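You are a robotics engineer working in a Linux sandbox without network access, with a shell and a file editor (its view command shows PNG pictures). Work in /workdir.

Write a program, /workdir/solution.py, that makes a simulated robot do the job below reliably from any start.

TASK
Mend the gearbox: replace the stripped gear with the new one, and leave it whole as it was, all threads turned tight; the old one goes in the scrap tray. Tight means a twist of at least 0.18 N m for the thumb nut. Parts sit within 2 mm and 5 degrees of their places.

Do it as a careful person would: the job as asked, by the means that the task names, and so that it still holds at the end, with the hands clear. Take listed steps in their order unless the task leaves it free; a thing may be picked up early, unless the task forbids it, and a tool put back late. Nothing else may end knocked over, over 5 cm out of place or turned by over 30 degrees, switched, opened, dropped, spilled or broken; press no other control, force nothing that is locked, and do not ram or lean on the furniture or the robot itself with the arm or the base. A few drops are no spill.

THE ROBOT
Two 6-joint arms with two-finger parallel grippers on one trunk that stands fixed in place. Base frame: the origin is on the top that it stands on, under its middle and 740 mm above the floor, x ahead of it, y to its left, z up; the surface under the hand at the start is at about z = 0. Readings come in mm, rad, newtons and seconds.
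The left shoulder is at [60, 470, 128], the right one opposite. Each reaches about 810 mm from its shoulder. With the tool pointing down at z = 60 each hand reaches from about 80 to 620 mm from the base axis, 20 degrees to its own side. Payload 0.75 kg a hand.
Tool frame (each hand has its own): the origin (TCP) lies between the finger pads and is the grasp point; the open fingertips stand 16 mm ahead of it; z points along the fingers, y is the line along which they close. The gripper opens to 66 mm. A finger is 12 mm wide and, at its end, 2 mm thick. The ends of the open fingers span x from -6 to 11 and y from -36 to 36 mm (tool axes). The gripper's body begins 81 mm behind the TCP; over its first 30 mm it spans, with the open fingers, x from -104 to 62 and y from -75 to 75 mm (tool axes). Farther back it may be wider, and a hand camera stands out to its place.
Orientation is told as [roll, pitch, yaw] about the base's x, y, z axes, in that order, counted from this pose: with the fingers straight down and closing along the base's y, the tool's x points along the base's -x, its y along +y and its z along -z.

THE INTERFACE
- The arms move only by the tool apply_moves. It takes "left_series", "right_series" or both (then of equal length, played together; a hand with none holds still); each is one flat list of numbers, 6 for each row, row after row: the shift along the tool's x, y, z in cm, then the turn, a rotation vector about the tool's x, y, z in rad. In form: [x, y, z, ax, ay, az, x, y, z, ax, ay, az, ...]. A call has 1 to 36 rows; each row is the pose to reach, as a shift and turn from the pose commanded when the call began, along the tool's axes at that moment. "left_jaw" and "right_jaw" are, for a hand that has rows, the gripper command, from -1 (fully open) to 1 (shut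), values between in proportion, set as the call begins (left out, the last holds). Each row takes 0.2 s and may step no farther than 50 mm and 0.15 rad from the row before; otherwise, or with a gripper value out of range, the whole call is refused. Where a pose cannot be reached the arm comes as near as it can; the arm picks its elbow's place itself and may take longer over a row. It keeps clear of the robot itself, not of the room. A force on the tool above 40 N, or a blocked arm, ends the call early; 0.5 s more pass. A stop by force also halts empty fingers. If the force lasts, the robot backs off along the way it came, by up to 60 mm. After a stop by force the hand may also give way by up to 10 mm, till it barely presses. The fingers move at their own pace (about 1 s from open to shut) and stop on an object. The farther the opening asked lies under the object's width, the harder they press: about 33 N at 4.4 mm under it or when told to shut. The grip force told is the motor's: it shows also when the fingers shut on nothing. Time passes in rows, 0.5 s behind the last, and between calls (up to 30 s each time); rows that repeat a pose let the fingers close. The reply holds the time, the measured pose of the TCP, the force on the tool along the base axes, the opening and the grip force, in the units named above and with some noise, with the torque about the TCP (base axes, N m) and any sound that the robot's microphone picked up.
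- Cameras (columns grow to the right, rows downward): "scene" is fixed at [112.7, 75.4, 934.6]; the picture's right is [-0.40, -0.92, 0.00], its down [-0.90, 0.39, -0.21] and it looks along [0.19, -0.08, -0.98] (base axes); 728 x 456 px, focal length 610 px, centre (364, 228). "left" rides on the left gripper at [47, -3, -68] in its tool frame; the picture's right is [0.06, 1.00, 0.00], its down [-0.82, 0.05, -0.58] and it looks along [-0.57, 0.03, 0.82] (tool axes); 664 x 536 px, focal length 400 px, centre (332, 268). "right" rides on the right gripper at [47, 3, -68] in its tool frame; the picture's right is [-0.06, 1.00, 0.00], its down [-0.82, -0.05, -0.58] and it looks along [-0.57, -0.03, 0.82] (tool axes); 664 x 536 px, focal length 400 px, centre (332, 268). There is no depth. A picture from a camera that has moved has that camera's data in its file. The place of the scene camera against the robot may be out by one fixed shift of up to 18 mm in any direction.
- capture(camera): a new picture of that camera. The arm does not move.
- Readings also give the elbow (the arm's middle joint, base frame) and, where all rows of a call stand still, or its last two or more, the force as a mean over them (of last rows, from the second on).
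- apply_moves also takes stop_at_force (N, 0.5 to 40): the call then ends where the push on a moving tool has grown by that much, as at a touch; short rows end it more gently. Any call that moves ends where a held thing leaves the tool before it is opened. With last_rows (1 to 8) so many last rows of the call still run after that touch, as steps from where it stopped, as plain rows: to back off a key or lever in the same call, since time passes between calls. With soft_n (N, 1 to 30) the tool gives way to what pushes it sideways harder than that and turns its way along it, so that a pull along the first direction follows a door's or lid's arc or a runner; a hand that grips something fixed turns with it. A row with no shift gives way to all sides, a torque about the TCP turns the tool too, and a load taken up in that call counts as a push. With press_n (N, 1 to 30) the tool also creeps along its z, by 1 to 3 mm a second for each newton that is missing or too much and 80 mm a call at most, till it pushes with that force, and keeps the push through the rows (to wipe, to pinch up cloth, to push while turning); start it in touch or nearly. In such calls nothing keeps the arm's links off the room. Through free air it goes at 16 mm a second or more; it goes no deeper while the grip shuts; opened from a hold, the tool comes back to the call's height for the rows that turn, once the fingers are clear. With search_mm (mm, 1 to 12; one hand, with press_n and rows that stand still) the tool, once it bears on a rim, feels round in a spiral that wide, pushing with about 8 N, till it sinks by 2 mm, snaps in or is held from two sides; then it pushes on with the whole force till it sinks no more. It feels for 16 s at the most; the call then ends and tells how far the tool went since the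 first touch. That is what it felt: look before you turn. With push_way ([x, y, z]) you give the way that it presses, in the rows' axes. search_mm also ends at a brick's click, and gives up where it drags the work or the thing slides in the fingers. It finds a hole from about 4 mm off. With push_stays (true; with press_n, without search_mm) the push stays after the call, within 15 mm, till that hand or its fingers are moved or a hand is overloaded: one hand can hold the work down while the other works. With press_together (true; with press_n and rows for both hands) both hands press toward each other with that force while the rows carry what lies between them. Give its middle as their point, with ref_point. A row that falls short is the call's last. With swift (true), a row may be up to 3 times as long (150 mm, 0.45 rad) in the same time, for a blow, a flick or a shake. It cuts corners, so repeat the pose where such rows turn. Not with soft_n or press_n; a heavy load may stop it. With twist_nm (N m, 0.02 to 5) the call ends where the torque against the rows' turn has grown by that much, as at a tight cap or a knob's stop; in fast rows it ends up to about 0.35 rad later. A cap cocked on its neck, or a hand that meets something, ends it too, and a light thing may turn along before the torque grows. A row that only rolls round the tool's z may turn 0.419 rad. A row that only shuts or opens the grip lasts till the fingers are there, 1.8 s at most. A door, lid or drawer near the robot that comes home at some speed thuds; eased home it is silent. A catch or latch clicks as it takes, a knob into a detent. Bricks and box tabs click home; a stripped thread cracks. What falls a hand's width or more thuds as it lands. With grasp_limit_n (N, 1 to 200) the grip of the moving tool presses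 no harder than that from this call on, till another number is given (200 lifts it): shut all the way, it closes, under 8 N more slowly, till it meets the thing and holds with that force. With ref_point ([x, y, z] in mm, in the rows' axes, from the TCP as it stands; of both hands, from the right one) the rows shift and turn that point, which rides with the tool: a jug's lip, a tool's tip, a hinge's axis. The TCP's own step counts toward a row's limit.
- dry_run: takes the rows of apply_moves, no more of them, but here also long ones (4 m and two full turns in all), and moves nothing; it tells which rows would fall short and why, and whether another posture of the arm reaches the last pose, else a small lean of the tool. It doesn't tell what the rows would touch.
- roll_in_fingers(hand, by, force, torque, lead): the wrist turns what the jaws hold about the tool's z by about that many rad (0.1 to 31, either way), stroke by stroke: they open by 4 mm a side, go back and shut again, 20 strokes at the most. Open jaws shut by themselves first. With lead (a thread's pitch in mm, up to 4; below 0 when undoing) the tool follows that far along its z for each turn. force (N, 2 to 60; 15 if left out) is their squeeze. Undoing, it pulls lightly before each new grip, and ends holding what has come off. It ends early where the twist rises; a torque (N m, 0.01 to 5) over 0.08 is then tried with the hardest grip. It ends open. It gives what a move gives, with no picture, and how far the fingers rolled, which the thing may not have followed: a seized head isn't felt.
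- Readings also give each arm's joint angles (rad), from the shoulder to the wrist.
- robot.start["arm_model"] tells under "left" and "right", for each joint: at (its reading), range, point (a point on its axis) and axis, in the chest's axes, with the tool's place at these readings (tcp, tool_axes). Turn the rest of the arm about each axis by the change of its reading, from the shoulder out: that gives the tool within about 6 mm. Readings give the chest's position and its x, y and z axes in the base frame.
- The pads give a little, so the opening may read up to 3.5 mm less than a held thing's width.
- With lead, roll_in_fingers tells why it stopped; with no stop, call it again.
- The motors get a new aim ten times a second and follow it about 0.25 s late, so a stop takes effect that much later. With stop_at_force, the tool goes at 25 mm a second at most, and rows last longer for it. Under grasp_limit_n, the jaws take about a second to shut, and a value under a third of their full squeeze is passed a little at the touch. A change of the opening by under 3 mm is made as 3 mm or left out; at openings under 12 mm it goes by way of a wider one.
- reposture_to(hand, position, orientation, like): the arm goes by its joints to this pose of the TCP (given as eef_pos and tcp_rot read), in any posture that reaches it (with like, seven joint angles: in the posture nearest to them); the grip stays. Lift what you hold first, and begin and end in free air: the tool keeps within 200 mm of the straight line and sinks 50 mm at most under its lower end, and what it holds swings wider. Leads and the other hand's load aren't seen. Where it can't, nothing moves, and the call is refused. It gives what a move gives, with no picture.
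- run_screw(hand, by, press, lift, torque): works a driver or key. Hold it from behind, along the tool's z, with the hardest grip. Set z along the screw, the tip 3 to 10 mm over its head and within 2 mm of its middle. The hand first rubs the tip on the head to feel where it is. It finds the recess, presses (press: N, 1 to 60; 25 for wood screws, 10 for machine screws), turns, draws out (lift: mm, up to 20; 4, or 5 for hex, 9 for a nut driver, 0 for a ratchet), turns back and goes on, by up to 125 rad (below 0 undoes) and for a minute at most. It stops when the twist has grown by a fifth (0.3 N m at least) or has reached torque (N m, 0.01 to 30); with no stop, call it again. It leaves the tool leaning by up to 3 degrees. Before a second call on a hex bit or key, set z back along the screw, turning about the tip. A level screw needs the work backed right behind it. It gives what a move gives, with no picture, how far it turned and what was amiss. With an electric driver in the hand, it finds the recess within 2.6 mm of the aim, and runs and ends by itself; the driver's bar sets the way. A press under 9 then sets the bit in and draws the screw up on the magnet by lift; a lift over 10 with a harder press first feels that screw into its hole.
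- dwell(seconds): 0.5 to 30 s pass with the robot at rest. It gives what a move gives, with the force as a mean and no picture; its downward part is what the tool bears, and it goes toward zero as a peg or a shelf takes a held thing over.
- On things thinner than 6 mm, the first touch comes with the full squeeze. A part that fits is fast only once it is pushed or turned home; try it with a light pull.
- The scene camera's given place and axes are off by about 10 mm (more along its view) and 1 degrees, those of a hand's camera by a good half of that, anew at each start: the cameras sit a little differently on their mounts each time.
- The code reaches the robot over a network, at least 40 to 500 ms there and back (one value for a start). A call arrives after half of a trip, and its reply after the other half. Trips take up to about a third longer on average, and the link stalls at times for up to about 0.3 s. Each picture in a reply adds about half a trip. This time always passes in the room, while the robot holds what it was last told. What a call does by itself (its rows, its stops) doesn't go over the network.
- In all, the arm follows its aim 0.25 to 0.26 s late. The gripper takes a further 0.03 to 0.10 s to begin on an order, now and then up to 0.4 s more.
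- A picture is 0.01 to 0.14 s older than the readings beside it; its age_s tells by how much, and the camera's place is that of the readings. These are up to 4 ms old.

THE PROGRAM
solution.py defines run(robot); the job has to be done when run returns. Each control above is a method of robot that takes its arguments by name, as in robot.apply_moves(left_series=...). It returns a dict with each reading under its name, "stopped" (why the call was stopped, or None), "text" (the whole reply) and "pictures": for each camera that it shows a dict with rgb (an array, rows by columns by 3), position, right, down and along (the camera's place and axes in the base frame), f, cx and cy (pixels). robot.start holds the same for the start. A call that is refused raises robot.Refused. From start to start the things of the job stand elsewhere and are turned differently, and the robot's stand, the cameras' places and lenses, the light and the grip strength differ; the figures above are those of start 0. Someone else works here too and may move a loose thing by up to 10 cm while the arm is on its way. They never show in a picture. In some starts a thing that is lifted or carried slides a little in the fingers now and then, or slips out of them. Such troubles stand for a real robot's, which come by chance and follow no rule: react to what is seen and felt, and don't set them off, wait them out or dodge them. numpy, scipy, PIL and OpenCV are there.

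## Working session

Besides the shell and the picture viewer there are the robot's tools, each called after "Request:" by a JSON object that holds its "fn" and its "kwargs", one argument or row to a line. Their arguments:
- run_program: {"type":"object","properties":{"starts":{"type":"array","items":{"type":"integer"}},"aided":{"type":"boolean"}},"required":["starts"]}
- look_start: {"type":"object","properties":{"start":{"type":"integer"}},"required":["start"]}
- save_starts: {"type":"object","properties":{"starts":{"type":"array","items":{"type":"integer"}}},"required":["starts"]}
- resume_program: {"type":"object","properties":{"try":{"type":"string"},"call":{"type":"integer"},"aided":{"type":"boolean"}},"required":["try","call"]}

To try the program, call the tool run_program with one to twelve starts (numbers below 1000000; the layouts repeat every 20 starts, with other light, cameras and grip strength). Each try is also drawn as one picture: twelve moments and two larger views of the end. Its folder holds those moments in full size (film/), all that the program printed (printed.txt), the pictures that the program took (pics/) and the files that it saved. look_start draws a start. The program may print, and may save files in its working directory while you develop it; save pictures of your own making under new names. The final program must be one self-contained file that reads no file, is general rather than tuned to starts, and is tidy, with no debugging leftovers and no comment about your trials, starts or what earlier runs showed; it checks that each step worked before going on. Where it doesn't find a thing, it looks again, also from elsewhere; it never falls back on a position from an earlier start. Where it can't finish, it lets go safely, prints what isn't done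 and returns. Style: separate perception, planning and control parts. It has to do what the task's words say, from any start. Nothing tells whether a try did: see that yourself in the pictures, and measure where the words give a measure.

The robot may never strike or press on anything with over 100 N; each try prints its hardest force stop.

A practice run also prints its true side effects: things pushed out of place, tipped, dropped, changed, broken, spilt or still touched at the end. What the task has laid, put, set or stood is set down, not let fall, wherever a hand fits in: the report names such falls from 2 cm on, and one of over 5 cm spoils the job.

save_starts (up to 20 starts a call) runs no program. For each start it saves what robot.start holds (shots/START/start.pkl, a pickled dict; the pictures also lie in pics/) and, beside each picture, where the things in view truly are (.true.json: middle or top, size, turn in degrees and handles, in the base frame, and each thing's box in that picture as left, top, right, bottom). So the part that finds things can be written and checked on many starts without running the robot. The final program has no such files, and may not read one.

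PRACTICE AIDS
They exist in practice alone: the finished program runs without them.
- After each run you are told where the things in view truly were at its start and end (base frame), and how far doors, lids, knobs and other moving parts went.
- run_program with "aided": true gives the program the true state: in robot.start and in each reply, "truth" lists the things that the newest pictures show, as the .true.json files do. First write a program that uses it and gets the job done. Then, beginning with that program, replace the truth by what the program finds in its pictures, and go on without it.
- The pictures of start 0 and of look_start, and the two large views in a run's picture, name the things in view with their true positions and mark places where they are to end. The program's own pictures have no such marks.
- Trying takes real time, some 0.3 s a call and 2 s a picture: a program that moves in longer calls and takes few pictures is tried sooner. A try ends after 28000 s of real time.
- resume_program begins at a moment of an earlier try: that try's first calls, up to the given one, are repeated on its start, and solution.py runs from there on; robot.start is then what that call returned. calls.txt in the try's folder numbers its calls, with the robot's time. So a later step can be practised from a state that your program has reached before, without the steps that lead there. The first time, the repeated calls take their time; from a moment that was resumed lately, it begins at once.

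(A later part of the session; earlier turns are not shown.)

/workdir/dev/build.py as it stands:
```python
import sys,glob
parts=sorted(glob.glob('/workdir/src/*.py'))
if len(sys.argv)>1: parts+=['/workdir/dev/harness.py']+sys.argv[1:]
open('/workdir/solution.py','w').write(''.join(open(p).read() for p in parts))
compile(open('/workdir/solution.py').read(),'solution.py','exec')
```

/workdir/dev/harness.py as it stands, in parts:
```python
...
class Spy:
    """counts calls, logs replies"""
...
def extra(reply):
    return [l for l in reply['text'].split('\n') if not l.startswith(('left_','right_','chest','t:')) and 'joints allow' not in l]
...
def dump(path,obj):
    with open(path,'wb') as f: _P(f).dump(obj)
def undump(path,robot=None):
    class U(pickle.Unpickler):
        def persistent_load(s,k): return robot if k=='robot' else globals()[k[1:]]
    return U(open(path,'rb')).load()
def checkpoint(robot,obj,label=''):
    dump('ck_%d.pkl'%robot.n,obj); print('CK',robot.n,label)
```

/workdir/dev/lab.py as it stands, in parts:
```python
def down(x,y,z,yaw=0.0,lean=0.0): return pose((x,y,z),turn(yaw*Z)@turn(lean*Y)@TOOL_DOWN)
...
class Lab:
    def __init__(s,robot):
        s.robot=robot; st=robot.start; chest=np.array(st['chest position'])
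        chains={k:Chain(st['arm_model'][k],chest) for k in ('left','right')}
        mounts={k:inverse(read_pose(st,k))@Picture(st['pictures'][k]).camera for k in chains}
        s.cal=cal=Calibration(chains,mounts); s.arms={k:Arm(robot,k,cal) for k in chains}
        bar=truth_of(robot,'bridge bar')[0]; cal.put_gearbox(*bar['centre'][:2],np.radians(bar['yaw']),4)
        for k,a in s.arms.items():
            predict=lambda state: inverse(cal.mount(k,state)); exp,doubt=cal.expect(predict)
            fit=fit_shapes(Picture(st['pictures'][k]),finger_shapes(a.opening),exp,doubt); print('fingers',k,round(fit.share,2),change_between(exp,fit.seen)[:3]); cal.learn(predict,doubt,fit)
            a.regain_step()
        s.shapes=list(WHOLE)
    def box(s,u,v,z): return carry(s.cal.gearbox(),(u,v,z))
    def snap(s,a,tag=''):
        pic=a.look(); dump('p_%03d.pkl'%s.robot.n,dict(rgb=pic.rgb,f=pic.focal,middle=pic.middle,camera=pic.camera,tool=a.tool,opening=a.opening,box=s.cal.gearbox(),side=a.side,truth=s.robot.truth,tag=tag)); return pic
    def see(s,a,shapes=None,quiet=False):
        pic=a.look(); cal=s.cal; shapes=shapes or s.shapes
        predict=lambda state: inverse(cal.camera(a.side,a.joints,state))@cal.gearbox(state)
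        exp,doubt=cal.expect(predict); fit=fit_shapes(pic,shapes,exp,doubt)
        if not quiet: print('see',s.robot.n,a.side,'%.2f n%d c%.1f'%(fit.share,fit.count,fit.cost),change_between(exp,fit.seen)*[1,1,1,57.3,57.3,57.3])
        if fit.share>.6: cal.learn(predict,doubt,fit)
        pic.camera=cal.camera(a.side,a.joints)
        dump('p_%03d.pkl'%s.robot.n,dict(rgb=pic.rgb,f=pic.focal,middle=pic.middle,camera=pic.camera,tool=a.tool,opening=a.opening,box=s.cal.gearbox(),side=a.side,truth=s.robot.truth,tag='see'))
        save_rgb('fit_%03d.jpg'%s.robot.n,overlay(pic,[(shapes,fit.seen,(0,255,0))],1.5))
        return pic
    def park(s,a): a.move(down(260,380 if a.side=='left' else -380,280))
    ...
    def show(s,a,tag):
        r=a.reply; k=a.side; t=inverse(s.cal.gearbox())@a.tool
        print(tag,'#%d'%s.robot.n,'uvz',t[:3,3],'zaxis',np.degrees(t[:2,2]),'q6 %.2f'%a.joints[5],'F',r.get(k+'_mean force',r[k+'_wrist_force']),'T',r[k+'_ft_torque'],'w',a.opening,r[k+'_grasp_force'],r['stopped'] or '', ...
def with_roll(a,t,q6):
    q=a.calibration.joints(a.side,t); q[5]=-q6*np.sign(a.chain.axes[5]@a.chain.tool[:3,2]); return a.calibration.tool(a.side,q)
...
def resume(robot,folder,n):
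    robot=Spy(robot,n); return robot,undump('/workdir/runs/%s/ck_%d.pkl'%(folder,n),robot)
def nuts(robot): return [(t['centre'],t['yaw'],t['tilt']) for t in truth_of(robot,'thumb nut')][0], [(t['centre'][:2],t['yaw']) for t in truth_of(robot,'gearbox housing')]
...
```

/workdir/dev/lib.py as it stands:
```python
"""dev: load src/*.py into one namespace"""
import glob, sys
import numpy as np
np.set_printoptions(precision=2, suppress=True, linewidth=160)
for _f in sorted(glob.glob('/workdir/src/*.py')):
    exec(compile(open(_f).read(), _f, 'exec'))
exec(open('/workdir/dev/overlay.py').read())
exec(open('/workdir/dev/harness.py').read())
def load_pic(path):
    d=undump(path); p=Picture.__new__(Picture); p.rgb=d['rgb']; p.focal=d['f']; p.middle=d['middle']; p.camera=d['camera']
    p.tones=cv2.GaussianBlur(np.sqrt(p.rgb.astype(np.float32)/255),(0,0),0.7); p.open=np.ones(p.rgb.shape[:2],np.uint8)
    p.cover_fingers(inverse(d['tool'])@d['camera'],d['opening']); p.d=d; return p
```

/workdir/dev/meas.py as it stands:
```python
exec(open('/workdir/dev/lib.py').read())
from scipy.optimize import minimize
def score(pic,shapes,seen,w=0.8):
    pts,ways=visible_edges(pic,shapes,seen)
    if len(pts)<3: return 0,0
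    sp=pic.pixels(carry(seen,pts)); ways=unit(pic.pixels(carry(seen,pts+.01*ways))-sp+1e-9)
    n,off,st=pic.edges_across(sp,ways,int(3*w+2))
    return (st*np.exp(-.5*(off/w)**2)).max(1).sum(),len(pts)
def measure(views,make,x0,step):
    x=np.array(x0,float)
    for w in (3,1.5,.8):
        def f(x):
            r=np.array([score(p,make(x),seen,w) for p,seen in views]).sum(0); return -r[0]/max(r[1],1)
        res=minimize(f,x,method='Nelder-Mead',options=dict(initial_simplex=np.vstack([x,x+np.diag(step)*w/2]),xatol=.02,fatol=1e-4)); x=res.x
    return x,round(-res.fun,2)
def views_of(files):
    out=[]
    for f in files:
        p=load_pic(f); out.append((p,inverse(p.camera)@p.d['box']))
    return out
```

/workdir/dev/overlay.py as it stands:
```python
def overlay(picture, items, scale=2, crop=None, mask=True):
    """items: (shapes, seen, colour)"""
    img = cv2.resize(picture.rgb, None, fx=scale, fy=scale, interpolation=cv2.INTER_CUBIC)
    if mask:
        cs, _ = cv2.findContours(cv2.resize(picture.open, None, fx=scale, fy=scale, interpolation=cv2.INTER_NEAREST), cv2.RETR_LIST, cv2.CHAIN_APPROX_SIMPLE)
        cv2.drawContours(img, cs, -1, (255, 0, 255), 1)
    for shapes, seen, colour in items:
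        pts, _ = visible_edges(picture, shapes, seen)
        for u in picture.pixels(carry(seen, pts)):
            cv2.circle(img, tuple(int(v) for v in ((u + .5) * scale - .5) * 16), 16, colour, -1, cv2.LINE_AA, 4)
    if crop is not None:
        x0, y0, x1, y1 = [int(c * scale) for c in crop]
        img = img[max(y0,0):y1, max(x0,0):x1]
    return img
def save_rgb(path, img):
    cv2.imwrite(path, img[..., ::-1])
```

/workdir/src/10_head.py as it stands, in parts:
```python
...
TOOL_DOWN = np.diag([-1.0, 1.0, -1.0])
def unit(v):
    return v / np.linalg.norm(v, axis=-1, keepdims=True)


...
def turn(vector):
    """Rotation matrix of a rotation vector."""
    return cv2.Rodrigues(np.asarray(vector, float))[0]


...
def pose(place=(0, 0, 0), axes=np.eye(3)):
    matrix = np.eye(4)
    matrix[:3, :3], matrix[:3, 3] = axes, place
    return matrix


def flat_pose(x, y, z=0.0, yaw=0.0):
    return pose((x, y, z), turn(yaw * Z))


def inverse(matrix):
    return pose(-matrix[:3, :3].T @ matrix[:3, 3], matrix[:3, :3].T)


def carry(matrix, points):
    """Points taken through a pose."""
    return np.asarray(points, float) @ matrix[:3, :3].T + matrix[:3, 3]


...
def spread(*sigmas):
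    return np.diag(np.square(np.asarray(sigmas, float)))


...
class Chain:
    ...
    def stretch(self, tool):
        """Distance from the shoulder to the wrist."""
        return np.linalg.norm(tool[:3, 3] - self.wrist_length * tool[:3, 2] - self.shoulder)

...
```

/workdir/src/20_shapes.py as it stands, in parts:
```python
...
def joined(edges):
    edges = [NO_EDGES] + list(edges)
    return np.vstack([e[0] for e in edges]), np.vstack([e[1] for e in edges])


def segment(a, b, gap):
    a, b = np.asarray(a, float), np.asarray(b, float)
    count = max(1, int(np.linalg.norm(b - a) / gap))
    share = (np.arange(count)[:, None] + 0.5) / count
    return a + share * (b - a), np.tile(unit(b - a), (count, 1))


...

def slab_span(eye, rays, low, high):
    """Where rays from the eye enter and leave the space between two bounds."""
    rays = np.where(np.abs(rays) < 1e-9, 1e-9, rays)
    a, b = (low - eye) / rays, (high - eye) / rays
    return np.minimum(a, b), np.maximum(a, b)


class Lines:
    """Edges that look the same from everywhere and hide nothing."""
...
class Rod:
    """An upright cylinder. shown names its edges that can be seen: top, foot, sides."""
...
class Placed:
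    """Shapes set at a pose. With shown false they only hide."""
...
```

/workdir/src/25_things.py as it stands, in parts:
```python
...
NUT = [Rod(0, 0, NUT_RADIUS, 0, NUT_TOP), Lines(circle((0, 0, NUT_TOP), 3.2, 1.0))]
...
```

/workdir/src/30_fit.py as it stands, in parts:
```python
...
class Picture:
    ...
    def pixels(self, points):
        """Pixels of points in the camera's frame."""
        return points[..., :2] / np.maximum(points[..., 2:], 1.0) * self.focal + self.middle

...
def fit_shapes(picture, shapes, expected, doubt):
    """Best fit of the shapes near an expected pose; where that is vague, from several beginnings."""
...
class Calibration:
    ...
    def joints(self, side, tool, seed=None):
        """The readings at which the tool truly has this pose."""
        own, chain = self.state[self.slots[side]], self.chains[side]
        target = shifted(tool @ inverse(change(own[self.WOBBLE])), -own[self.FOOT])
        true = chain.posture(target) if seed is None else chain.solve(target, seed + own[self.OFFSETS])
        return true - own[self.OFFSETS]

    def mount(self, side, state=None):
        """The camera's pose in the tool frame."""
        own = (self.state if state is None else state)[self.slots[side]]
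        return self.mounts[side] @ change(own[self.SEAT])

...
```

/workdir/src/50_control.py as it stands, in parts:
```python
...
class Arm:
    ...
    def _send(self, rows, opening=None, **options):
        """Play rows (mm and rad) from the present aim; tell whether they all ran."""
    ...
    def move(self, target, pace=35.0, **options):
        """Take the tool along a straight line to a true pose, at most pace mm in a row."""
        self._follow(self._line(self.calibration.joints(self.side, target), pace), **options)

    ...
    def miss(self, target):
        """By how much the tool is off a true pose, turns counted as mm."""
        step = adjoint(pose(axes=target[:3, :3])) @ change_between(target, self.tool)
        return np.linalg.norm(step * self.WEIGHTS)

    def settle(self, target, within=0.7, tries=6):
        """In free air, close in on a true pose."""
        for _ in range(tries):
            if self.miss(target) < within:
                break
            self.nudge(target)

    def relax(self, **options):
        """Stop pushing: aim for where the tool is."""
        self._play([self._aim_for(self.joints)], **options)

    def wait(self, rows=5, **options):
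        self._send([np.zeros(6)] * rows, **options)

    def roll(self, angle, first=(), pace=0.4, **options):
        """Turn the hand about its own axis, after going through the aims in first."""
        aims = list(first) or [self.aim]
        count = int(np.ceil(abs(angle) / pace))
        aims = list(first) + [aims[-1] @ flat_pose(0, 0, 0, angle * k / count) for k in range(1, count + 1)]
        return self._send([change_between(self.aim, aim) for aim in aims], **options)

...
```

Request:
{"fn": "resume_program", "kwargs": {
  "try": "023_start0",
  "call": 306,
  "aided": true
}}

```text
start 0: the program ran to its end; ended at 660 s after 120 calls; force stops 0; side effects: none; picture: runs/024_start0/film.png
truly, at the start (base frame, mm): gearbox housing middle [326.0, 35.0, 58.0], turned -100.0 degrees; new gear middle [167.0, 261.0, 16.0], turned -119.0 degrees; blue gear middle [312.0, 48.0, 65.0], turned -100.0 degrees; red gear middle [305.0, 10.0, 73.0], turned -100.0 degrees; bridge bar middle [312.0, 48.0, 89.0], turned -100.0 degrees; thumb nut middle [328.0, 141.0, 100.0], turned -100.0 degrees; thumb nut middle [296.0, -45.0, 100.0], turned -100.0 degrees; stripped gear middle [318.0, 86.0, 57.0], turned -100.0 degrees; scrap top [324.0, -168.0, 14.0], turned -90.0 degrees; scrap tray middle [324.0, -168.0, 23.0], turned -90.0 degrees; repair board middle [325.0, 100.0, 9.0], turned -90.0 degrees; gearbox leaflet middle [581.0, 70.0, 133.0], turned -89.0 degrees; duster middle [374.0, -421.0, 16.0], its own corners [[296.0, -471.0, 1.0], [269.0, -395.0, 10.0], [463.0, -411.0, 1.0], [377.0, -510.0, 4.0]], 30% lying open
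truly, at the end (base frame, mm): gearbox housing middle [335.0, 30.0, 57.0], turned -105.0 degrees; new gear middle [166.0, 261.0, 16.0], turned -119.0 degrees; blue gear middle [321.0, 44.0, 65.0], turned -105.0 degrees; red gear middle [311.0, 6.0, 73.0], turned -105.0 degrees; bridge bar middle [322.0, 43.0, 89.0], turned -105.0 degrees; thumb nut middle [345.0, 135.0, 100.0], turned 51.0 degrees; thumb nut middle [225.0, -147.0, 17.0], turned 167.0 degrees; stripped gear middle [331.0, 81.0, 57.0], turned -104.0 degrees; scrap top [324.0, -168.0, 14.0], turned -90.0 degrees; repair board middle [325.0, 100.0, 9.0], turned -90.0 degrees; gearbox leaflet middle [581.0, 70.0, 133.0], turned -89.0 degrees; duster middle [374.0, -421.0, 16.0], its own corners [[296.0, -471.0, 1.0], [269.0, -395.0, 10.0], [463.0, -411.0, 1.0], [377.0, -510.0, 4.0]], 30% lying open; scrap tray middle [324.0, -168.0, 23.0], turned -90.0 degrees
stroke 3 #307 uvz [-93.69  -0.08 116.71] zaxis [0.45 0.66] q6 -2.88 F [1.5, -2.6, 0.0] T [-0.08, 0.2, 0.03] w 23.3 33.1  []
stroke 4 #313 uvz [-93.77  -0.07 115.64] zaxis [0.6  0.58] q6 -2.88 F [1.8, -1.2, 0.7] T [-0.07, 0.12, 0.09] w 23.3 33.2  []
(([324.0, 142.0, 101.0], -142.0, 0), [([325.0, 37.0], -99.0)])
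CK 321 5 strokes
2.52:0.10 2.12:0.07 1.72:0.06 1.33:0.14 0.92:0.06 0.51:0.07 0.12:0.08 -0.28:0.09 -0.68:0.09 -1.08:0.11 -1.48:0.11 -1.88:0.07 -2.28:0.07 -2.68:0.05 5.8
(([324.0, 142.0, 100.0], -100.0, 0), [([325.0, 37.0], -99.0)])
2.52:0.11 2.12:0.11 1.72:0.07 1.32:0.08 0.92:0.07 0.52:0.10 0.12:0.08 -0.28:0.11 -0.68:0.12 -1.08:0.22 -1.48:0.06 -1.89:0.16 -2.29:0.06 -2.69:0.11 7.2
(([318.0, 145.0, 100.0], 62.0, 0), [([323.0, 39.0], -97.0)])
2.50:0.13 2.10:0.01 1.82:0.03 1.42:0.04 1.03:0.03 0.62:0.05 0.23:0.07 -0.17:0.03 -0.57:0.02 -0.97:0.07 -1.37:0.06 -1.77:0.07 -2.16:0.07 -2.57:0.07 19.3
(([334.0, 132.0, 100.0], 54.0, 0), [([330.0, 26.0], -102.0)])
CK 392 seated lightly
13:0.08 35:0.10 61:0.05 70:0.08 93:0.06 115:0.07 136:0.09 155:0.06 171:0.06 192:0.06 (([345.0, 135.0, 100.0], 51.0, 0), [([335.0, 30.0], -105.0)])
213:0.07 236:0.08 258:0.06 276:0.06 299:0.08 319:0.08 335:0.06 356:0.04 377:0.05 396:0.05 (([345.0, 135.0, 100.0], 51.0, 0), [([335.0, 30.0], -105.0)])
410:0.07 434:0.08 455:0.05 475:0.09 497:0.06 516:0.09 535:0.06 556:0.05 576:0.06 599:0.06 (([345.0, 135.0, 100.0], 51.0, 0), [([335.0, 30.0], -105.0)])
```

```bash
cd /workdir
cat > dev/x12.py <<'EOF'
def run(robot):
    robot,lab=resume(robot,'024_start0',321); a=lab.arms['left']; n=lab.box(-94,0,0)
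    a.roll(5.8,first=[a.aim]*4,opening=0); lab.show(a,'stroke')
    a.relax(); a.roll(-5.8,first=[a.aim]*3,opening=34)
    t=with_roll(a,down(n[0],n[1],113),2.9); a.settle(t,within=.8); a.relax(); lab.snap(a); print(nuts(robot)); checkpoint(robot,lab,'6 strokes')
    a.roll(2.4,first=[a.aim]*4,opening=0); a.wait(2); out=[]; q0=a.joints[5]; c=0
    for j in range(60):
        T=a.reply['left_ft_torque'][2]; step=.02 if T>.16 else .05; c+=step
        a._send([np.r_[0,0,0,0,0,step]]*3); out.append('%.0f/%.0f:%.2f'%(c*1e3,(q0-a.joints[5])*1e3,a.reply['left_ft_torque'][2]))
        if extra(a.reply): print(extra(a.reply))
        if j%6==5: lab.snap(a); print(*out,nuts(robot)); out=[]
EOF
python3 dev/build.py dev/lab.py dev/x12.py
```

```text
(no output)
```

Request:
{"fn": "resume_program", "kwargs": {
  "try": "024_start0",
  "call": 321,
  "aided": true
}}

```text
start 0: the program ran to its end; ended at 633 s after 79 calls; force stops 0; side effects: gb nut is still touched; picture: runs/025_start0/film.png
truly, at the start (base frame, mm): gearbox housing middle [326.0, 35.0, 58.0], turned -100.0 degrees; new gear middle [167.0, 261.0, 16.0], turned -119.0 degrees; blue gear middle [312.0, 48.0, 65.0], turned -100.0 degrees; red gear middle [305.0, 10.0, 73.0], turned -100.0 degrees; bridge bar middle [312.0, 48.0, 89.0], turned -100.0 degrees; thumb nut middle [328.0, 141.0, 100.0], turned -100.0 degrees; thumb nut middle [296.0, -45.0, 100.0], turned -100.0 degrees; stripped gear middle [318.0, 86.0, 57.0], turned -100.0 degrees; scrap top [324.0, -168.0, 14.0], turned -90.0 degrees; scrap tray middle [324.0, -168.0, 23.0], turned -90.0 degrees; repair board middle [325.0, 100.0, 9.0], turned -90.0 degrees; gearbox leaflet middle [581.0, 70.0, 133.0],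 turned -89.0 degrees; duster middle [374.0, -421.0, 16.0], its own corners [[296.0, -471.0, 1.0], [269.0, -395.0, 10.0], [463.0, -411.0, 1.0], [377.0, -510.0, 4.0]], 30% lying open
truly, at the end (base frame, mm): gearbox housing middle [325.0, 36.0, 57.0], turned -99.0 degrees; new gear middle [166.0, 261.0, 16.0], turned -119.0 degrees; blue gear middle [310.0, 49.0, 65.0], turned -99.0 degrees; red gear middle [304.0, 10.0, 73.0], turned -99.0 degrees; bridge bar middle [311.0, 48.0, 89.0], turned -99.0 degrees; thumb nut middle [324.0, 142.0, 100.0], turned 42.0 degrees; thumb nut middle [225.0, -147.0, 17.0], turned 167.0 degrees; stripped gear middle [316.0, 87.0, 57.0], turned -99.0 degrees; scrap top [324.0, -168.0, 14.0], turned -90.0 degrees; repair board middle [325.0, 100.0, 9.0], turned -90.0 degrees; gearbox leaflet middle [581.0, 70.0, 133.0], turned -89.0 degrees; duster middle [374.0, -421.0, 16.0], its own corners [[296.0, -471.0, 1.0], [269.0, -395.0, 10.0], [463.0, -411.0, 1.0], [377.0, -510.0, 4.0]], 30% lying open; scrap tray middle [324.0, -168.0, 23.0], turned -90.0 degrees
stroke #322 uvz [-93.71  -0.4  114.76] zaxis [0.02 0.11] q6 -2.88 F [1.4, -2.7, -0.1] T [0.12, -0.12, 0.06] w 23.3 32.7  []
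(([324.0, 142.0, 100.0], -113.0, 0), [([325.0, 37.0], -99.0)])
CK 328 6 strokes
50/47:0.09 100/89:0.12 150/142:0.05 200/192:0.12 250/242:0.05 300/297:0.06 (([324.0, 142.0, 100.0], 94.0, 0), [([325.0, 37.0], -99.0)])
350/341:0.13 400/393:0.10 450/438:0.08 500/490:0.13 550/545:0.13 600/594:0.12 (([324.0, 142.0, 100.0], 77.0, 0), [([325.0, 37.0], -99.0)])
650/645:0.13 700/689:0.16 750/739:0.11 800/793:0.22 820/806:0.19 840/829:0.18 (([324.0, 142.0, 100.0], 63.0, 0), [([325.0, 37.0], -99.0)])
860/853:0.18 880/866:0.14 930/923:0.17 950/939:0.20 970/953:0.28 990/975:0.20 (([324.0, 142.0, 100.0], 57.0, 0), [([325.0, 37.0], -99.0)])
1010/999:0.24 1030/1013:0.30 1050/1031:0.23 1070/1057:0.25 1090/1075:0.30 1110/1092:0.31 (([324.0, 142.0, 100.0], 53.0, 0), [([325.0, 37.0], -99.0)])
1130/1111:0.32 1150/1134:0.42 1170/1152:0.31 1190/1177:0.33 1210/1196:0.33 1230/1212:0.38 (([324.0, 142.0, 100.0], 49.0, 0), [([325.0, 37.0], -99.0)])
1250/1237:0.38 1270/1256:0.36 1290/1270:0.38 1310/1293:0.34 1330/1316:0.38 1350/1335:0.43 (([324.0, 142.0, 100.0], 46.0, 0), [([325.0, 37.0], -99.0)])
1370/1357:0.38 1390/1375:0.32 1410/1399:0.36 1430/1418:0.35 1450/1440:0.33 1470/1466:0.23 (([324.0, 142.0, 100.0], 44.0, 0), [([325.0, 37.0], -99.0)])
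1490/1486:0.20 1510/1504:0.27 1530/1517:0.34 1550/1533:0.37 1570/1562:0.24 1590/1578:0.27 (([324.0, 142.0, 100.0], 42.0, 0), [([325.0, 36.0], -99.0)])
1610/1602:0.24 1630/1615:0.27 1650/1642:0.25 1670/1655:0.30 1690/1684:0.25 1710/1697:0.28 (([324.0, 142.0, 100.0], 42.0, 0), [([325.0, 36.0], -99.0)])
```

```bash
cd /workdir
python3 - <<'EOF'
exec(open('/workdir/dev/meas.py').read())
import glob
fs=sorted(glob.glob('runs/023_start0/p_*.pkl')); print([f[-7:-4] for f in fs])
ims=[cv2.resize(undump(f)['rgb'][130:330,232:432],None,fx=3.2,fy=3.2,interpolation=cv2.INTER_CUBIC) for f in (fs[1],fs[2],fs[3],fs[5])]
save_rgb('/tmp/m.png',np.vstack([np.hstack(ims[:2]),np.hstack(ims[2:])]))
EOF
```

```text
['261', '269', '274', '278', '281', '285', '287', '289', '295', '301']
```

View /tmp/m.png

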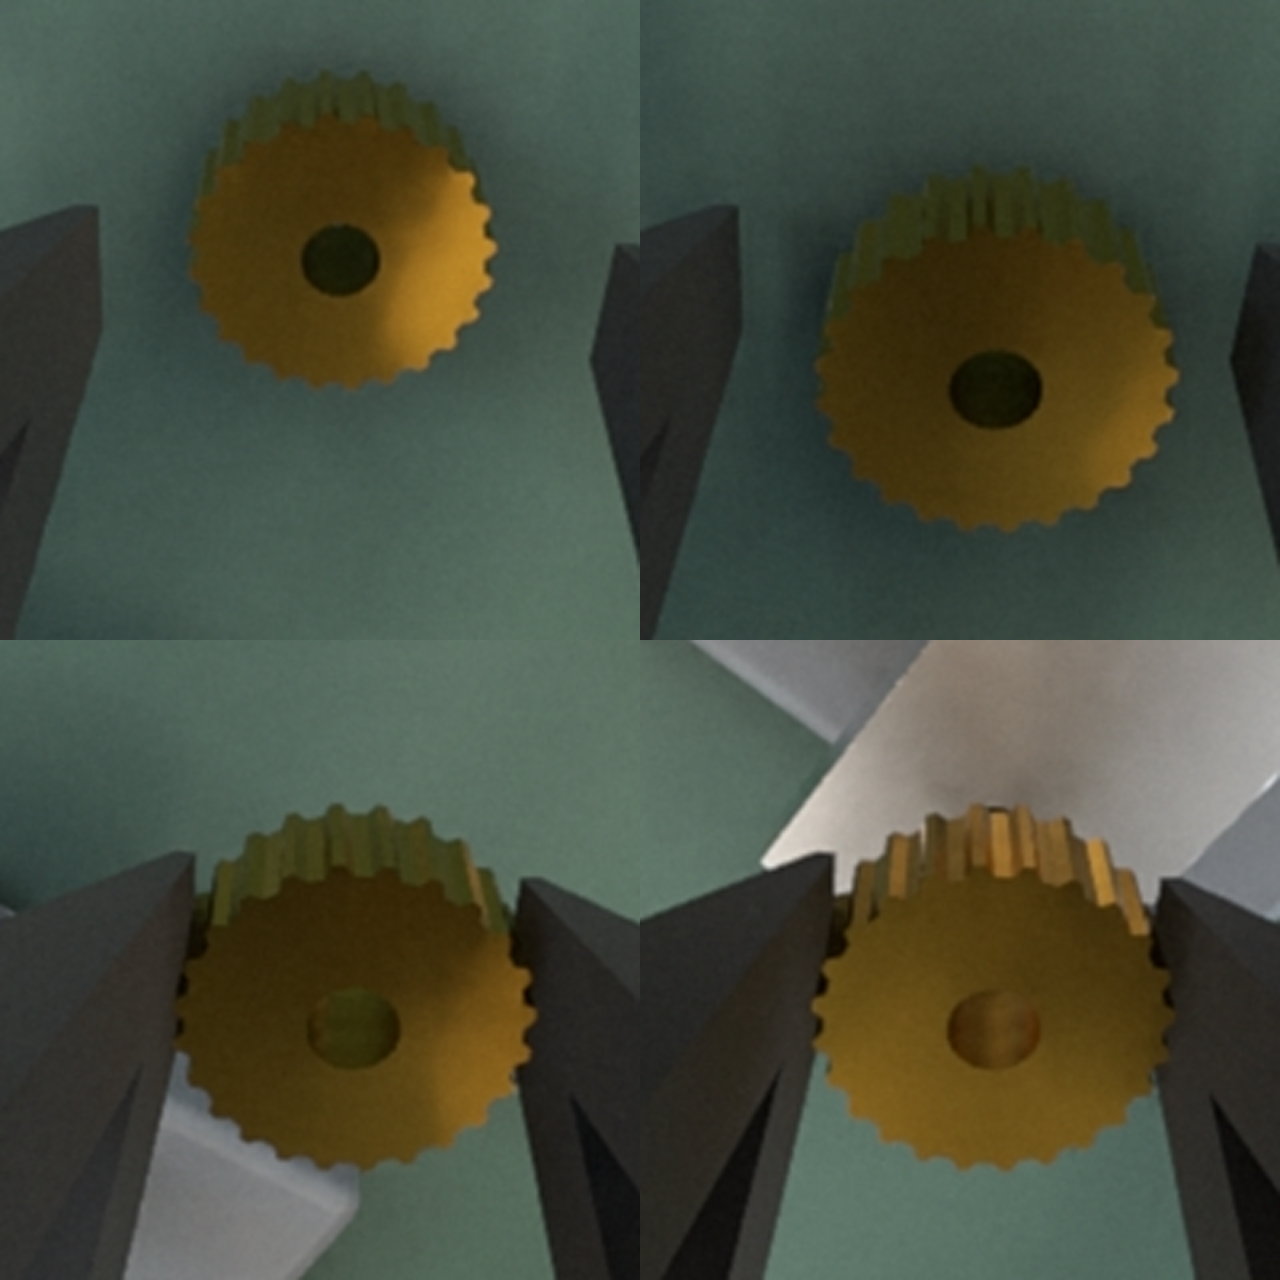

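```bash
cd /workdir; python3 - <<'EOF'
p='src/20_shapes.py'; s=open(p).read()
s=s.replace('''def slab_span(''','''def teeth(middle, count, root, tip, root_width, tip_width):
    """The outline of a toothed wheel that has a tooth along x."""
    pitch, found = 2 * np.pi / count, []
    corners = [(root, -root_width / 2, 0), (tip, -tip_width / 2, 0), (tip, tip_width / 2, 0), (root, root_width / 2, 0)]
    corners.append(turn(pitch * Z) @ corners[0])
    points, ways = joined(segment(a, b, 1.5) for a, b in zip(corners, corners[1:]))
    for k in range(count):
        rotation = turn(k * pitch * Z).T
        found.append((points @ rotation + middle, ways @ rotation))
    return joined(found)


def slab_span(''')
open(p,'w').write(s)
EOF
cat > dev/m2.py <<'EOF'
exec(open('/workdir/dev/meas.py').read())
def ortho(p,seen,z,half,n=420):
    g=np.linspace(-half,half,n); G=np.stack([*np.meshgrid(g,-g),np.full((n,n),z)],-1)
    uv=p.pixels(carry(seen,G)).astype(np.float32); return cv2.remap(p.rgb,uv[...,0],uv[...,1],cv2.INTER_CUBIC)
def polar(p,seen,z,r):
    a=np.linspace(0,2*np.pi,720,endpoint=False); uv=p.pixels(carry(seen,np.c_[r*np.cos(a),r*np.sin(a),a*0+z])).astype(np.float32)
    v=cv2.remap(p.tones,uv[None,:,0],uv[None,:,1],cv2.INTER_CUBIC)[0]; f=np.abs(np.fft.rfft(v,axis=0)).sum(1); f[:8]=0; return f.argmax()
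ims=[]
if __name__=='__main__':
    for f,w in (('023_start0/p_269',flat_pose(334.1,229.5,10.5)),('023_start0/p_274',flat_pose(334.1,230,10.8))):
        p=load_pic('runs/%s.pkl'%f); fit=fit_shapes(p,NUT,inverse(p.camera)@w,spread(1,1,.3,.003,.003,.01)); print(fit.share,polar(p,fit.seen,14,12.2)); ims.append(ortho(p,fit.seen,14,15))
    p=load_pic('runs/020_start0/p_283.pkl'); seen=inverse(p.camera)@p.d['box']@flat_pose(-39,39); ims.append(ortho(p,seen,54,15))
    for n in (219,240,265):
        p=load_pic('runs/020_start0/p_%d.pkl'%n); e=inverse(p.camera)@p.d['tool']@pose((0,0,23.7),TOOL_DOWN); ims.append(ortho(p,e,6,35)); print(polar(p,e,6,30))
    save_rgb('/tmp/m.png',np.vstack([np.hstack(ims[:3]),np.hstack(ims[3:])]))
EOF
python3 dev/m2.py
```

```text
0.9037462499751036 24
0.8643667687565334 24
40
40
10
```

View /tmp/m.png

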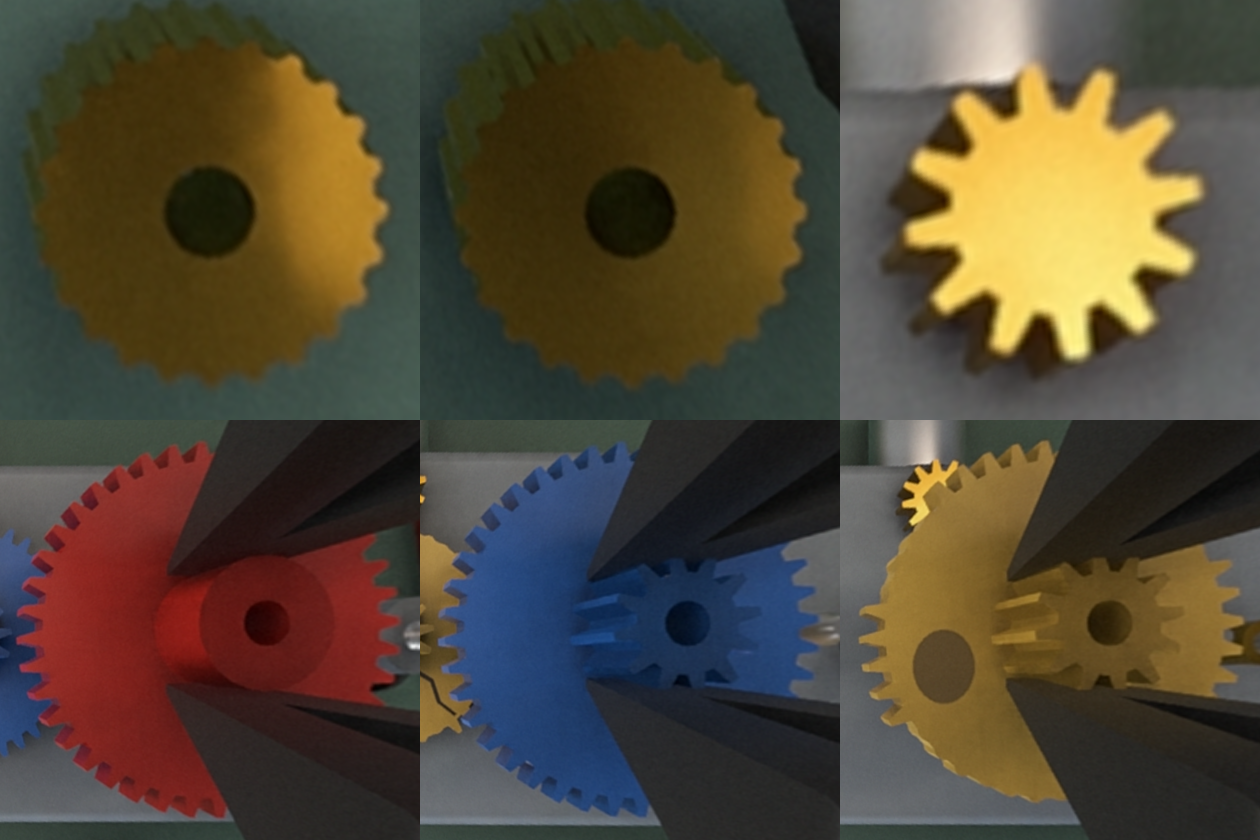

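```bash
cd /workdir; cat > dev/m3.py <<'EOF'
exec(open('/workdir/dev/meas.py').read())
W=views_of(['runs/019_start0/p_%d.pkl'%n for n in (194,196,200)]+['runs/020_start0/p_%d.pkl'%n for n in (204,214)])
V=views_of(['runs/020_start0/p_%d.pkl'%n for n in (275,277,279,281,283)])
def T(u,v,z,yaw,*a): return Placed([Lines(teeth((0,0,0),*a))],flat_pose(u,v,z,np.radians(yaw)))
for ph in (0,4.5):
    print('red',measure(W,lambda x:[T(x[0],x[1],x[2],x[3],40,*x[4:]),Rod(39,0,9,69,83,())],(39,0,69,ph,28.1,31.5,2.8,1.2),(.3,.3,.5,1,.3,.3,.3,.3)))
print('red hub',measure(W,lambda x:[Rod(x[0],x[1],x[2],70,x[3],('top',)),Rod(39,0,3,83,95,())],(39,0,9,83),(.3,.3,.3,.5)))
print('motor',measure(V,lambda x:[T(x[0],x[1],x[2],x[3],12,*x[4:])],(-39,39,54,9,7.1,10.5,2.6,1.3),(.3,.3,.5,2,.3,.3,.3,.3)))
for u,z in ((-39,47),(0,55),(39,63)):
    print('boss',u,measure(V,lambda x:[Rod(u,0,x[0],z-2,x[1],('top',)),Rod(u,0,3,z,92,())],(5.5,z),(.5,1)))
    print('tip',u,measure(V[3:]+W,lambda x:[Rod(u,0,x[0],88,x[1],('top',))],(1.6,95),(.2,.5)))
N=[]
for f,w in (('023_start0/p_269',flat_pose(334.1,229.5,10.3)),('023_start0/p_274',flat_pose(334.1,230,10.5))):
    p=load_pic('runs/%s.pkl'%f); fit=fit_shapes(p,NUT,inverse(p.camera)@w,spread(1,1,.1,.003,.003,.001)); N.append((p,fit.seen))
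    print('nut',measure(N[-1:],lambda x:[T(x[0],x[1],14,x[2],24,*x[3:])],(0,0,0,11.7,12.5,2,.8),(.1,.1,2,.2,.2,.3,.3)),measure(N[-1:],lambda x:[Rod(x[0],x[1],x[2],0,14,('top',))],(0,0,3.2),(.1,.1,.1)))
for n in (219,240):
    p=load_pic('runs/020_start0/p_%d.pkl'%n); e=inverse(p.camera)@p.d['tool']@pose((0,0,23.7),TOOL_DOWN)
    print('held',measure([(p,e)],lambda x:[T(x[0],x[1],6,x[2],40,*x[3:]),Rod(0,0,10.5,6,20,())],(0,0,0,28.1,31.5,2.8,1.2),(.3,.3,1,.3,.3,.3,.3)),measure([(p,e)],lambda x:[Rod(x[0],x[1],x[2],0,20,('top',))],(0,0,3.1),(.3,.3,.1)))
EOF
python3 dev/m3.py
```

```text
red (array([38.9 , -0.02, 69.02,  2.69, 28.31, 31.37,  2.9 ,  1.38]), np.float64(0.63))
red (array([38.97,  0.03, 68.88,  2.74, 28.39, 31.4 ,  2.92,  1.43]), np.float64(0.63))
red hub (array([39.17,  0.09,  9.31, 82.43]), np.float64(0.25))
motor (array([-39.  ,  38.88,  53.62,   9.1 ,   7.43,  10.44,   2.93,   1.57]), np.float64(0.72))
boss -39 (array([ 5.73, 46.35]), np.float64(0.79))
tip -39 (array([ 1.61, 95.59]), np.float64(0.58))
boss 0 (array([ 5.77, 54.32]), np.float64(0.71))
tip 0 (array([ 1.5 , 95.65]), np.float64(0.47))
boss 39 (array([ 5.74, 62.31]), np.float64(0.64))
tip 39 (array([ 1.63, 95.68]), np.float64(0.48))
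nut (array([ 0.07, -0.04,  0.88, 11.83, 12.53,  2.28,  0.71]), np.float64(0.79)) (array([-0.02, -0.16,  3.2 ]), np.float64(0.92))
nut (array([ 0.08, -0.2 ,  0.54, 11.76, 12.53,  2.18,  0.95]), np.float64(0.78)) (array([ 0.01, -0.23,  3.21]), np.float64(0.91))
held (array([ 0.2 ,  0.  ,  2.82, 28.16, 31.44,  2.9 ,  1.21]), np.float64(0.75)) (array([0.27, 0.05, 3.14]), np.float64(0.87))
held (array([ 0.33,  0.05,  3.33, 28.05, 31.32,  2.8 ,  1.14]), np.float64(0.76)) (array([0.4 , 0.01, 3.11]), np.float64(0.87))
```

```bash
cd /workdir; cp -r src /tmp/src_v0
cat > dev/x13.py <<'EOF'
def viewpoint(a,point,distance,twist=0.0,lean=0.0):
    point=np.array(point,float); away=unit((point-a.chain.shoulder)*(1,1,0)); m=a.calibration.mount(a.side)
    for lean in np.arange(lean,.9,.05):
        axes=turn(-lean*np.cross(Z,away))@turn((np.arctan2(away[1],away[0])+twist)*Z)@TOOL_DOWN
        t=pose(point-axes@(m[:3,3]+distance*np.array([-.34,0,.94])),axes)
        if a.chain.stretch(t)<565: break
    return t
def run(robot):
    t0=time.time()
    robot=Spy(robot); lab=Lab(robot); L,R=lab.arms['left'],lab.arms['right']; log=[]
    def shot(a,t,tag,see):
        a.move(t,rest=2,pace=45); p=lab.see(a,quiet=True) if see else lab.snap(a)
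        log.append(dict(n=robot.n,tag=tag,side=a.side,joints=a.joints.copy(),stretch=a.chain.stretch(t),z=t[2,3],miss=a.miss(t)))
    lab.park(L)
    for a,sg,pts in ((R,-1,((320,-20,10),(330,-200,10))),(L,1,((320,60,10),(300,270,10)))):
        for p in pts: shot(a,viewpoint(a,p,380,0,.1),'survey',False)
        for u,d,tw in ((0,260,0),(-sg*50,200,1.1),(-sg*50,200,-1.1),(-sg*80,180,sg*2.3)):
            shot(a,viewpoint(a,lab.box(u,0,70),d,tw),'cal',True)
        lab.park(a)
    dump('log.pkl',dict(log=log,cal=lab.cal,start={k:v for k,v in robot.start.items()}))
    print('t %.0f'%(time.time()-t0),*['%.0f/%.0f/%.0f'%(l['stretch'],l['z'],l['miss']) for l in log])
EOF
sed -i "s/print('fingers',k,round(fit.share,2),change_between(exp,fit.seen)\[:3\]); //" dev/lab.py; sed -i "s/        save_rgb('fit_%03d.jpg'%s.robot.n/        if not quiet: save_rgb('fit_%03d.jpg'%s.robot.n/" dev/lab.py
python3 dev/build.py dev/lab.py dev/x13.py
```

```text
(no output)
```

Request:
{"fn": "run_program", "kwargs": {
  "starts": [104,109,115,119],
  "aided": true
}}

```text
start 104: the program ran to its end; ended at 81 s after 30 calls; force stops 0; side effects: none; picture: runs/026_start104/film.png
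truly, at the start (base frame, mm): gearbox housing middle [381.0, -17.0, 58.0], turned -102.0 degrees; new gear middle [353.0, 188.0, 24.0], turned 133.0 degrees; blue gear middle [367.0, -4.0, 65.0], turned -102.0 degrees; red gear middle [359.0, -42.0, 73.0], turned -102.0 degrees; bridge bar middle [367.0, -4.0, 89.0], turned -102.0 degrees; thumb nut middle [386.0, 88.0, 100.0], turned -102.0 degrees; thumb nut middle [348.0, -96.0, 100.0], turned -102.0 degrees; stripped gear middle [375.0, 34.0, 57.0], turned -102.0 degrees; scrap top [385.0, -257.0, 14.0], turned -89.0 degrees; repair board middle [380.0, 11.0, 9.0], turned -89.0 degrees; scrap tray middle [385.0, -257.0, 23.0], turned -89.0 degrees; gearbox leaflet middle [656.0, 24.0, 133.0], turned -90.0 degrees; duster middle [424.0, -521.0, 16.0], its own corners [[346.0, -571.0, 1.0], [319.0, -495.0, 10.0], [513.0, -511.0, 1.0], [427.0, -610.0, 4.0]], 30% lying open
truly, at the end (base frame, mm): gearbox housing middle [381.0, -17.0, 58.0], turned -102.0 degrees; new gear middle [353.0, 188.0, 24.0], turned 133.0 degrees; blue gear middle [367.0, -4.0, 65.0], turned -102.0 degrees; red gear middle [359.0, -42.0, 73.0], turned -102.0 degrees; bridge bar middle [367.0, -4.0, 89.0], turned -102.0 degrees; thumb nut middle [386.0, 88.0, 100.0], turned -102.0 degrees; thumb nut middle [348.0, -96.0, 100.0], turned -102.0 degrees; stripped gear middle [375.0, 34.0, 57.0], turned -102.0 degrees; scrap top [385.0, -257.0, 14.0], turned -89.0 degrees; orange club t-shirt middle [400.0, 513.0, 39.0], its own corners (two of the hem, then the upper outer ends) [[405.0, 594.0, 6.0], [423.0, 518.0, 5.0], [302.0, 497.0, 5.0], [473.0, 574.0, 7.0]], the middle of its top edge [348.0, 421.0, 6.0], 17% lying open; scrap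 tray middle [385.0, -257.0, 23.0], turned -89.0 degrees; laundry tub middle [390.0, 522.0, 45.0], turned 180.0 degrees; duster middle [424.0, -521.0, 16.0], its own corners [[346.0, -571.0, 1.0], [319.0, -495.0, 10.0], [513.0, -511.0, 1.0], [427.0, -610.0, 4.0]], 30% lying open
t 80 537/290/1 445/290/3 562/240/5 561/190/1 563/190/2 540/171/3 507/290/2 405/290/1 561/238/5 563/189/1 558/189/5 555/171/1

start 109: the program ran to its end; ended at 82 s after 30 calls; force stops 0; side effects: none; picture: runs/026_start109/film.png
truly, at the start (base frame, mm): gearbox housing middle [324.0, -116.0, 58.0], turned -115.0 degrees; new gear middle [286.0, 163.0, 20.0], turned 17.0 degrees; blue gear middle [313.0, -100.0, 65.0], turned -115.0 degrees; red gear middle [297.0, -136.0, 73.0], turned -115.0 degrees; bridge bar middle [313.0, -100.0, 89.0], turned -115.0 degrees; thumb nut middle [352.0, -15.0, 100.0], turned -115.0 degrees; thumb nut middle [274.0, -186.0, 100.0], turned -115.0 degrees; stripped gear middle [329.0, -65.0, 57.0], turned -115.0 degrees; scrap top [329.0, -344.0, 14.0], turned -89.0 degrees; orange club t-shirt middle [350.0, 463.0, 39.0], its own corners (two of the hem, then the upper outer ends) [[354.0, 544.0, 6.0], [373.0, 468.0, 5.0], [251.0, 447.0, 5.0], [423.0, 524.0, 7.0]], the middle of its top edge [297.0, 371.0, 6.0], 17% lying open; laundry tub middle [340.0, 472.0, 45.0], turned -180.0 degrees; scrap tray middle [329.0, -344.0, 23.0], turned -89.0 degrees; duster middle [375.0, -571.0, 16.0], its own corners [[297.0, -621.0, 1.0], [269.0, -544.0, 10.0], [463.0, -561.0, 1.0], [377.0, -660.0, 4.0]], 30% lying open
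truly, at the end (base frame, mm): gearbox housing middle [324.0, -116.0, 58.0], turned -115.0 degrees; new gear middle [286.0, 163.0, 20.0], turned 17.0 degrees; blue gear middle [313.0, -100.0, 65.0], turned -115.0 degrees; red gear middle [297.0, -136.0, 73.0], turned -115.0 degrees; bridge bar middle [313.0, -100.0, 89.0], turned -115.0 degrees; thumb nut middle [352.0, -15.0, 100.0], turned -115.0 degrees; thumb nut middle [274.0, -186.0, 100.0], turned -115.0 degrees; stripped gear middle [329.0, -65.0, 57.0], turned -115.0 degrees; scrap top [329.0, -344.0, 14.0], turned -89.0 degrees; orange club t-shirt middle [350.0, 463.0, 39.0], its own corners (two of the hem, then the upper outer ends) [[354.0, 544.0, 6.0], [373.0, 468.0, 5.0], [251.0, 447.0, 5.0], [423.0, 524.0, 7.0]], the middle of its top edge [297.0, 371.0, 6.0], 17% lying open; scrap tray middle [329.0, -344.0, 23.0], turned -89.0 degrees; laundry tub middle [340.0, 472.0, 45.0], turned -180.0 degrees; duster middle [375.0, -571.0, 16.0], its own corners [[297.0, -621.0, 1.0], [269.0, -544.0, 10.0], [463.0, -561.0, 1.0], [377.0, -660.0, 4.0]], 30% lying open; repair board middle [325.0, -76.0, 9.0], turned -89.0 degrees
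t 80 532/284/1 439/284/3 518/240/10 473/184/1 470/184/1 445/165/1 507/282/4 402/282/1 558/221/11 550/177/2 557/176/1 554/162/3

start 115: the program ran to its end; ended at 77 s after 30 calls; force stops 0; side effects: none; picture: runs/026_start115/film.png
truly, at the start (base frame, mm): gearbox housing middle [395.0, -9.0, 58.0], turned -117.0 degrees; new gear middle [336.0, 261.0, 20.0], turned 65.0 degrees; blue gear middle [385.0, 8.0, 65.0], turned -117.0 degrees; red gear middle [367.0, -27.0, 73.0], turned -117.0 degrees; bridge bar middle [385.0, 8.0, 89.0], turned -117.0 degrees; thumb nut middle [427.0, 92.0, 100.0], turned -117.0 degrees; thumb nut middle [342.0, -76.0, 100.0], turned -117.0 degrees; stripped gear middle [402.0, 43.0, 57.0], turned -117.0 degrees; scrap top [369.0, -223.0, 14.0], turned -89.0 degrees; repair board middle [365.0, 45.0, 9.0], turned -89.0 degrees; scrap tray middle [369.0, -223.0, 23.0], turned -89.0 degrees; gearbox leaflet middle [655.0, 61.0, 133.0], turned -87.0 degrees; duster middle [425.0, -471.0, 16.0], its own corners [[347.0, -521.0, 1.0], [319.0, -444.0, 10.0], [513.0, -461.0, 1.0], [427.0, -560.0, 4.0]], 30% lying open
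truly, at the end (base frame, mm): gearbox housing middle [395.0, -9.0, 58.0], turned -117.0 degrees; new gear middle [336.0, 261.0, 20.0], turned 65.0 degrees; blue gear middle [385.0, 8.0, 65.0], turned -117.0 degrees; red gear middle [367.0, -27.0, 73.0], turned -117.0 degrees; bridge bar middle [385.0, 8.0, 89.0], turned -117.0 degrees; thumb nut middle [427.0, 92.0, 100.0], turned -117.0 degrees; thumb nut middle [342.0, -76.0, 100.0], turned -117.0 degrees; stripped gear middle [402.0, 43.0, 57.0], turned -117.0 degrees; scrap top [369.0, -223.0, 14.0], turned -89.0 degrees; scrap tray middle [369.0, -223.0, 23.0], turned -89.0 degrees; duster middle [425.0, -471.0, 16.0], its own corners [[347.0, -521.0, 1.0], [319.0, -444.0, 10.0], [513.0, -461.0, 1.0], [427.0, -560.0, 4.0]], 30% lying open; laundry tub middle [390.0, 572.0, 45.0], turned -180.0 degrees
t 82 533/288/1 441/288/1 556/234/10 558/187/1 551/186/2 558/169/1 501/294/1 402/294/2 555/242/9 561/193/7 562/194/2 561/178/3

start 119: the program ran to its end; ended at 80 s after 30 calls; force stops 0; side effects: none; picture: runs/026_start119/film.png
truly, at the start (base frame, mm): gearbox housing middle [379.0, 74.0, 58.0], turned -91.0 degrees; new gear middle [304.0, 260.0, 27.0], turned -88.0 degrees; blue gear middle [363.0, 85.0, 65.0], turned -91.0 degrees; red gear middle [362.0, 46.0, 73.0], turned -91.0 degrees; bridge bar middle [363.0, 85.0, 89.0], turned -91.0 degrees; thumb nut middle [366.0, 179.0, 100.0], turned -91.0 degrees; thumb nut middle [361.0, -9.0, 100.0], turned -91.0 degrees; stripped gear middle [364.0, 124.0, 57.0], turned -91.0 degrees; scrap top [381.0, -196.0, 14.0], turned -88.0 degrees; scrap tray middle [381.0, -196.0, 23.0], turned -88.0 degrees; repair board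 middle [371.0, 72.0, 9.0], turned -88.0 degrees; gearbox leaflet middle [646.0, 91.0, 133.0], turned -89.0 degrees; duster middle [425.0, -421.0, 16.0], its own corners [[347.0, -471.0, 1.0], [319.0, -394.0, 10.0], [513.0, -411.0, 1.0], [427.0, -510.0, 4.0]], 30% lying open; orange club t-shirt middle [400.0, 613.0, 39.0], its own corners (two of the hem, then the upper outer ends) [[404.0, 694.0, 6.0], [423.0, 618.0, 5.0], [301.0, 597.0, 5.0], [473.0, 674.0, 7.0]], the middle of its top edge [347.0, 521.0, 6.0], 17% lying open
truly, at the end (base frame, mm): gearbox housing middle [379.0, 74.0, 58.0], turned -91.0 degrees; new gear middle [304.0, 260.0, 27.0], turned -88.0 degrees; blue gear middle [363.0, 85.0, 65.0], turned -91.0 degrees; red gear middle [362.0, 46.0, 73.0], turned -91.0 degrees; bridge bar middle [363.0, 85.0, 89.0], turned -91.0 degrees; thumb nut middle [366.0, 179.0, 100.0], turned -91.0 degrees; thumb nut middle [361.0, -9.0, 100.0], turned -91.0 degrees; stripped gear middle [364.0, 124.0, 57.0], turned -91.0 degrees; scrap top [381.0, -196.0, 14.0], turned -88.0 degrees; duster middle [425.0, -421.0, 16.0], its own corners [[347.0, -471.0, 1.0], [319.0, -394.0, 10.0], [513.0, -411.0, 1.0], [427.0, -510.0, 4.0]], 30% lying open; scrap tray middle [381.0, -196.0, 23.0], turned -88.0 degrees; orange club t-shirt middle [400.0, 613.0, 39.0], its own corners (two of the hem, then the upper outer ends) [[404.0, 694.0, 6.0], [423.0, 618.0, 5.0], [301.0, 597.0, 5.0], [473.0, 674.0, 7.0]], the middle of its top edge [347.0, 521.0, 6.0], 17% lying open; laundry tub middle [390.0, 622.0, 45.0], turned -180.0 degrees; repair board middle [371.0, 72.0, 9.0], turned -88.0 degrees
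t 84 532/293/2 442/293/2 563/229/8 559/187/2 564/187/1 555/174/2 504/286/2 401/286/2 549/243/7 507/187/5 522/187/3 498/168/1
```

```bash
cd /workdir
python3 - <<'EOF'
exec(open('/workdir/dev/lib.py').read())
rows=[]
for s in (104,109,115,119):
    d=undump('runs/026_start%d/log.pkl'%s)
    rows.append(np.hstack([cv2.resize(undump('runs/026_start%d/p_%03d.pkl'%(s,l['n']))['rgb'],None,fx=.55,fy=.55,interpolation=cv2.INTER_AREA)[::-1,::-1] for l in d['log'] if l['tag']=='survey']))
save_rgb('/tmp/m.png',np.vstack(rows))
EOF
```

```text
(no output)
```

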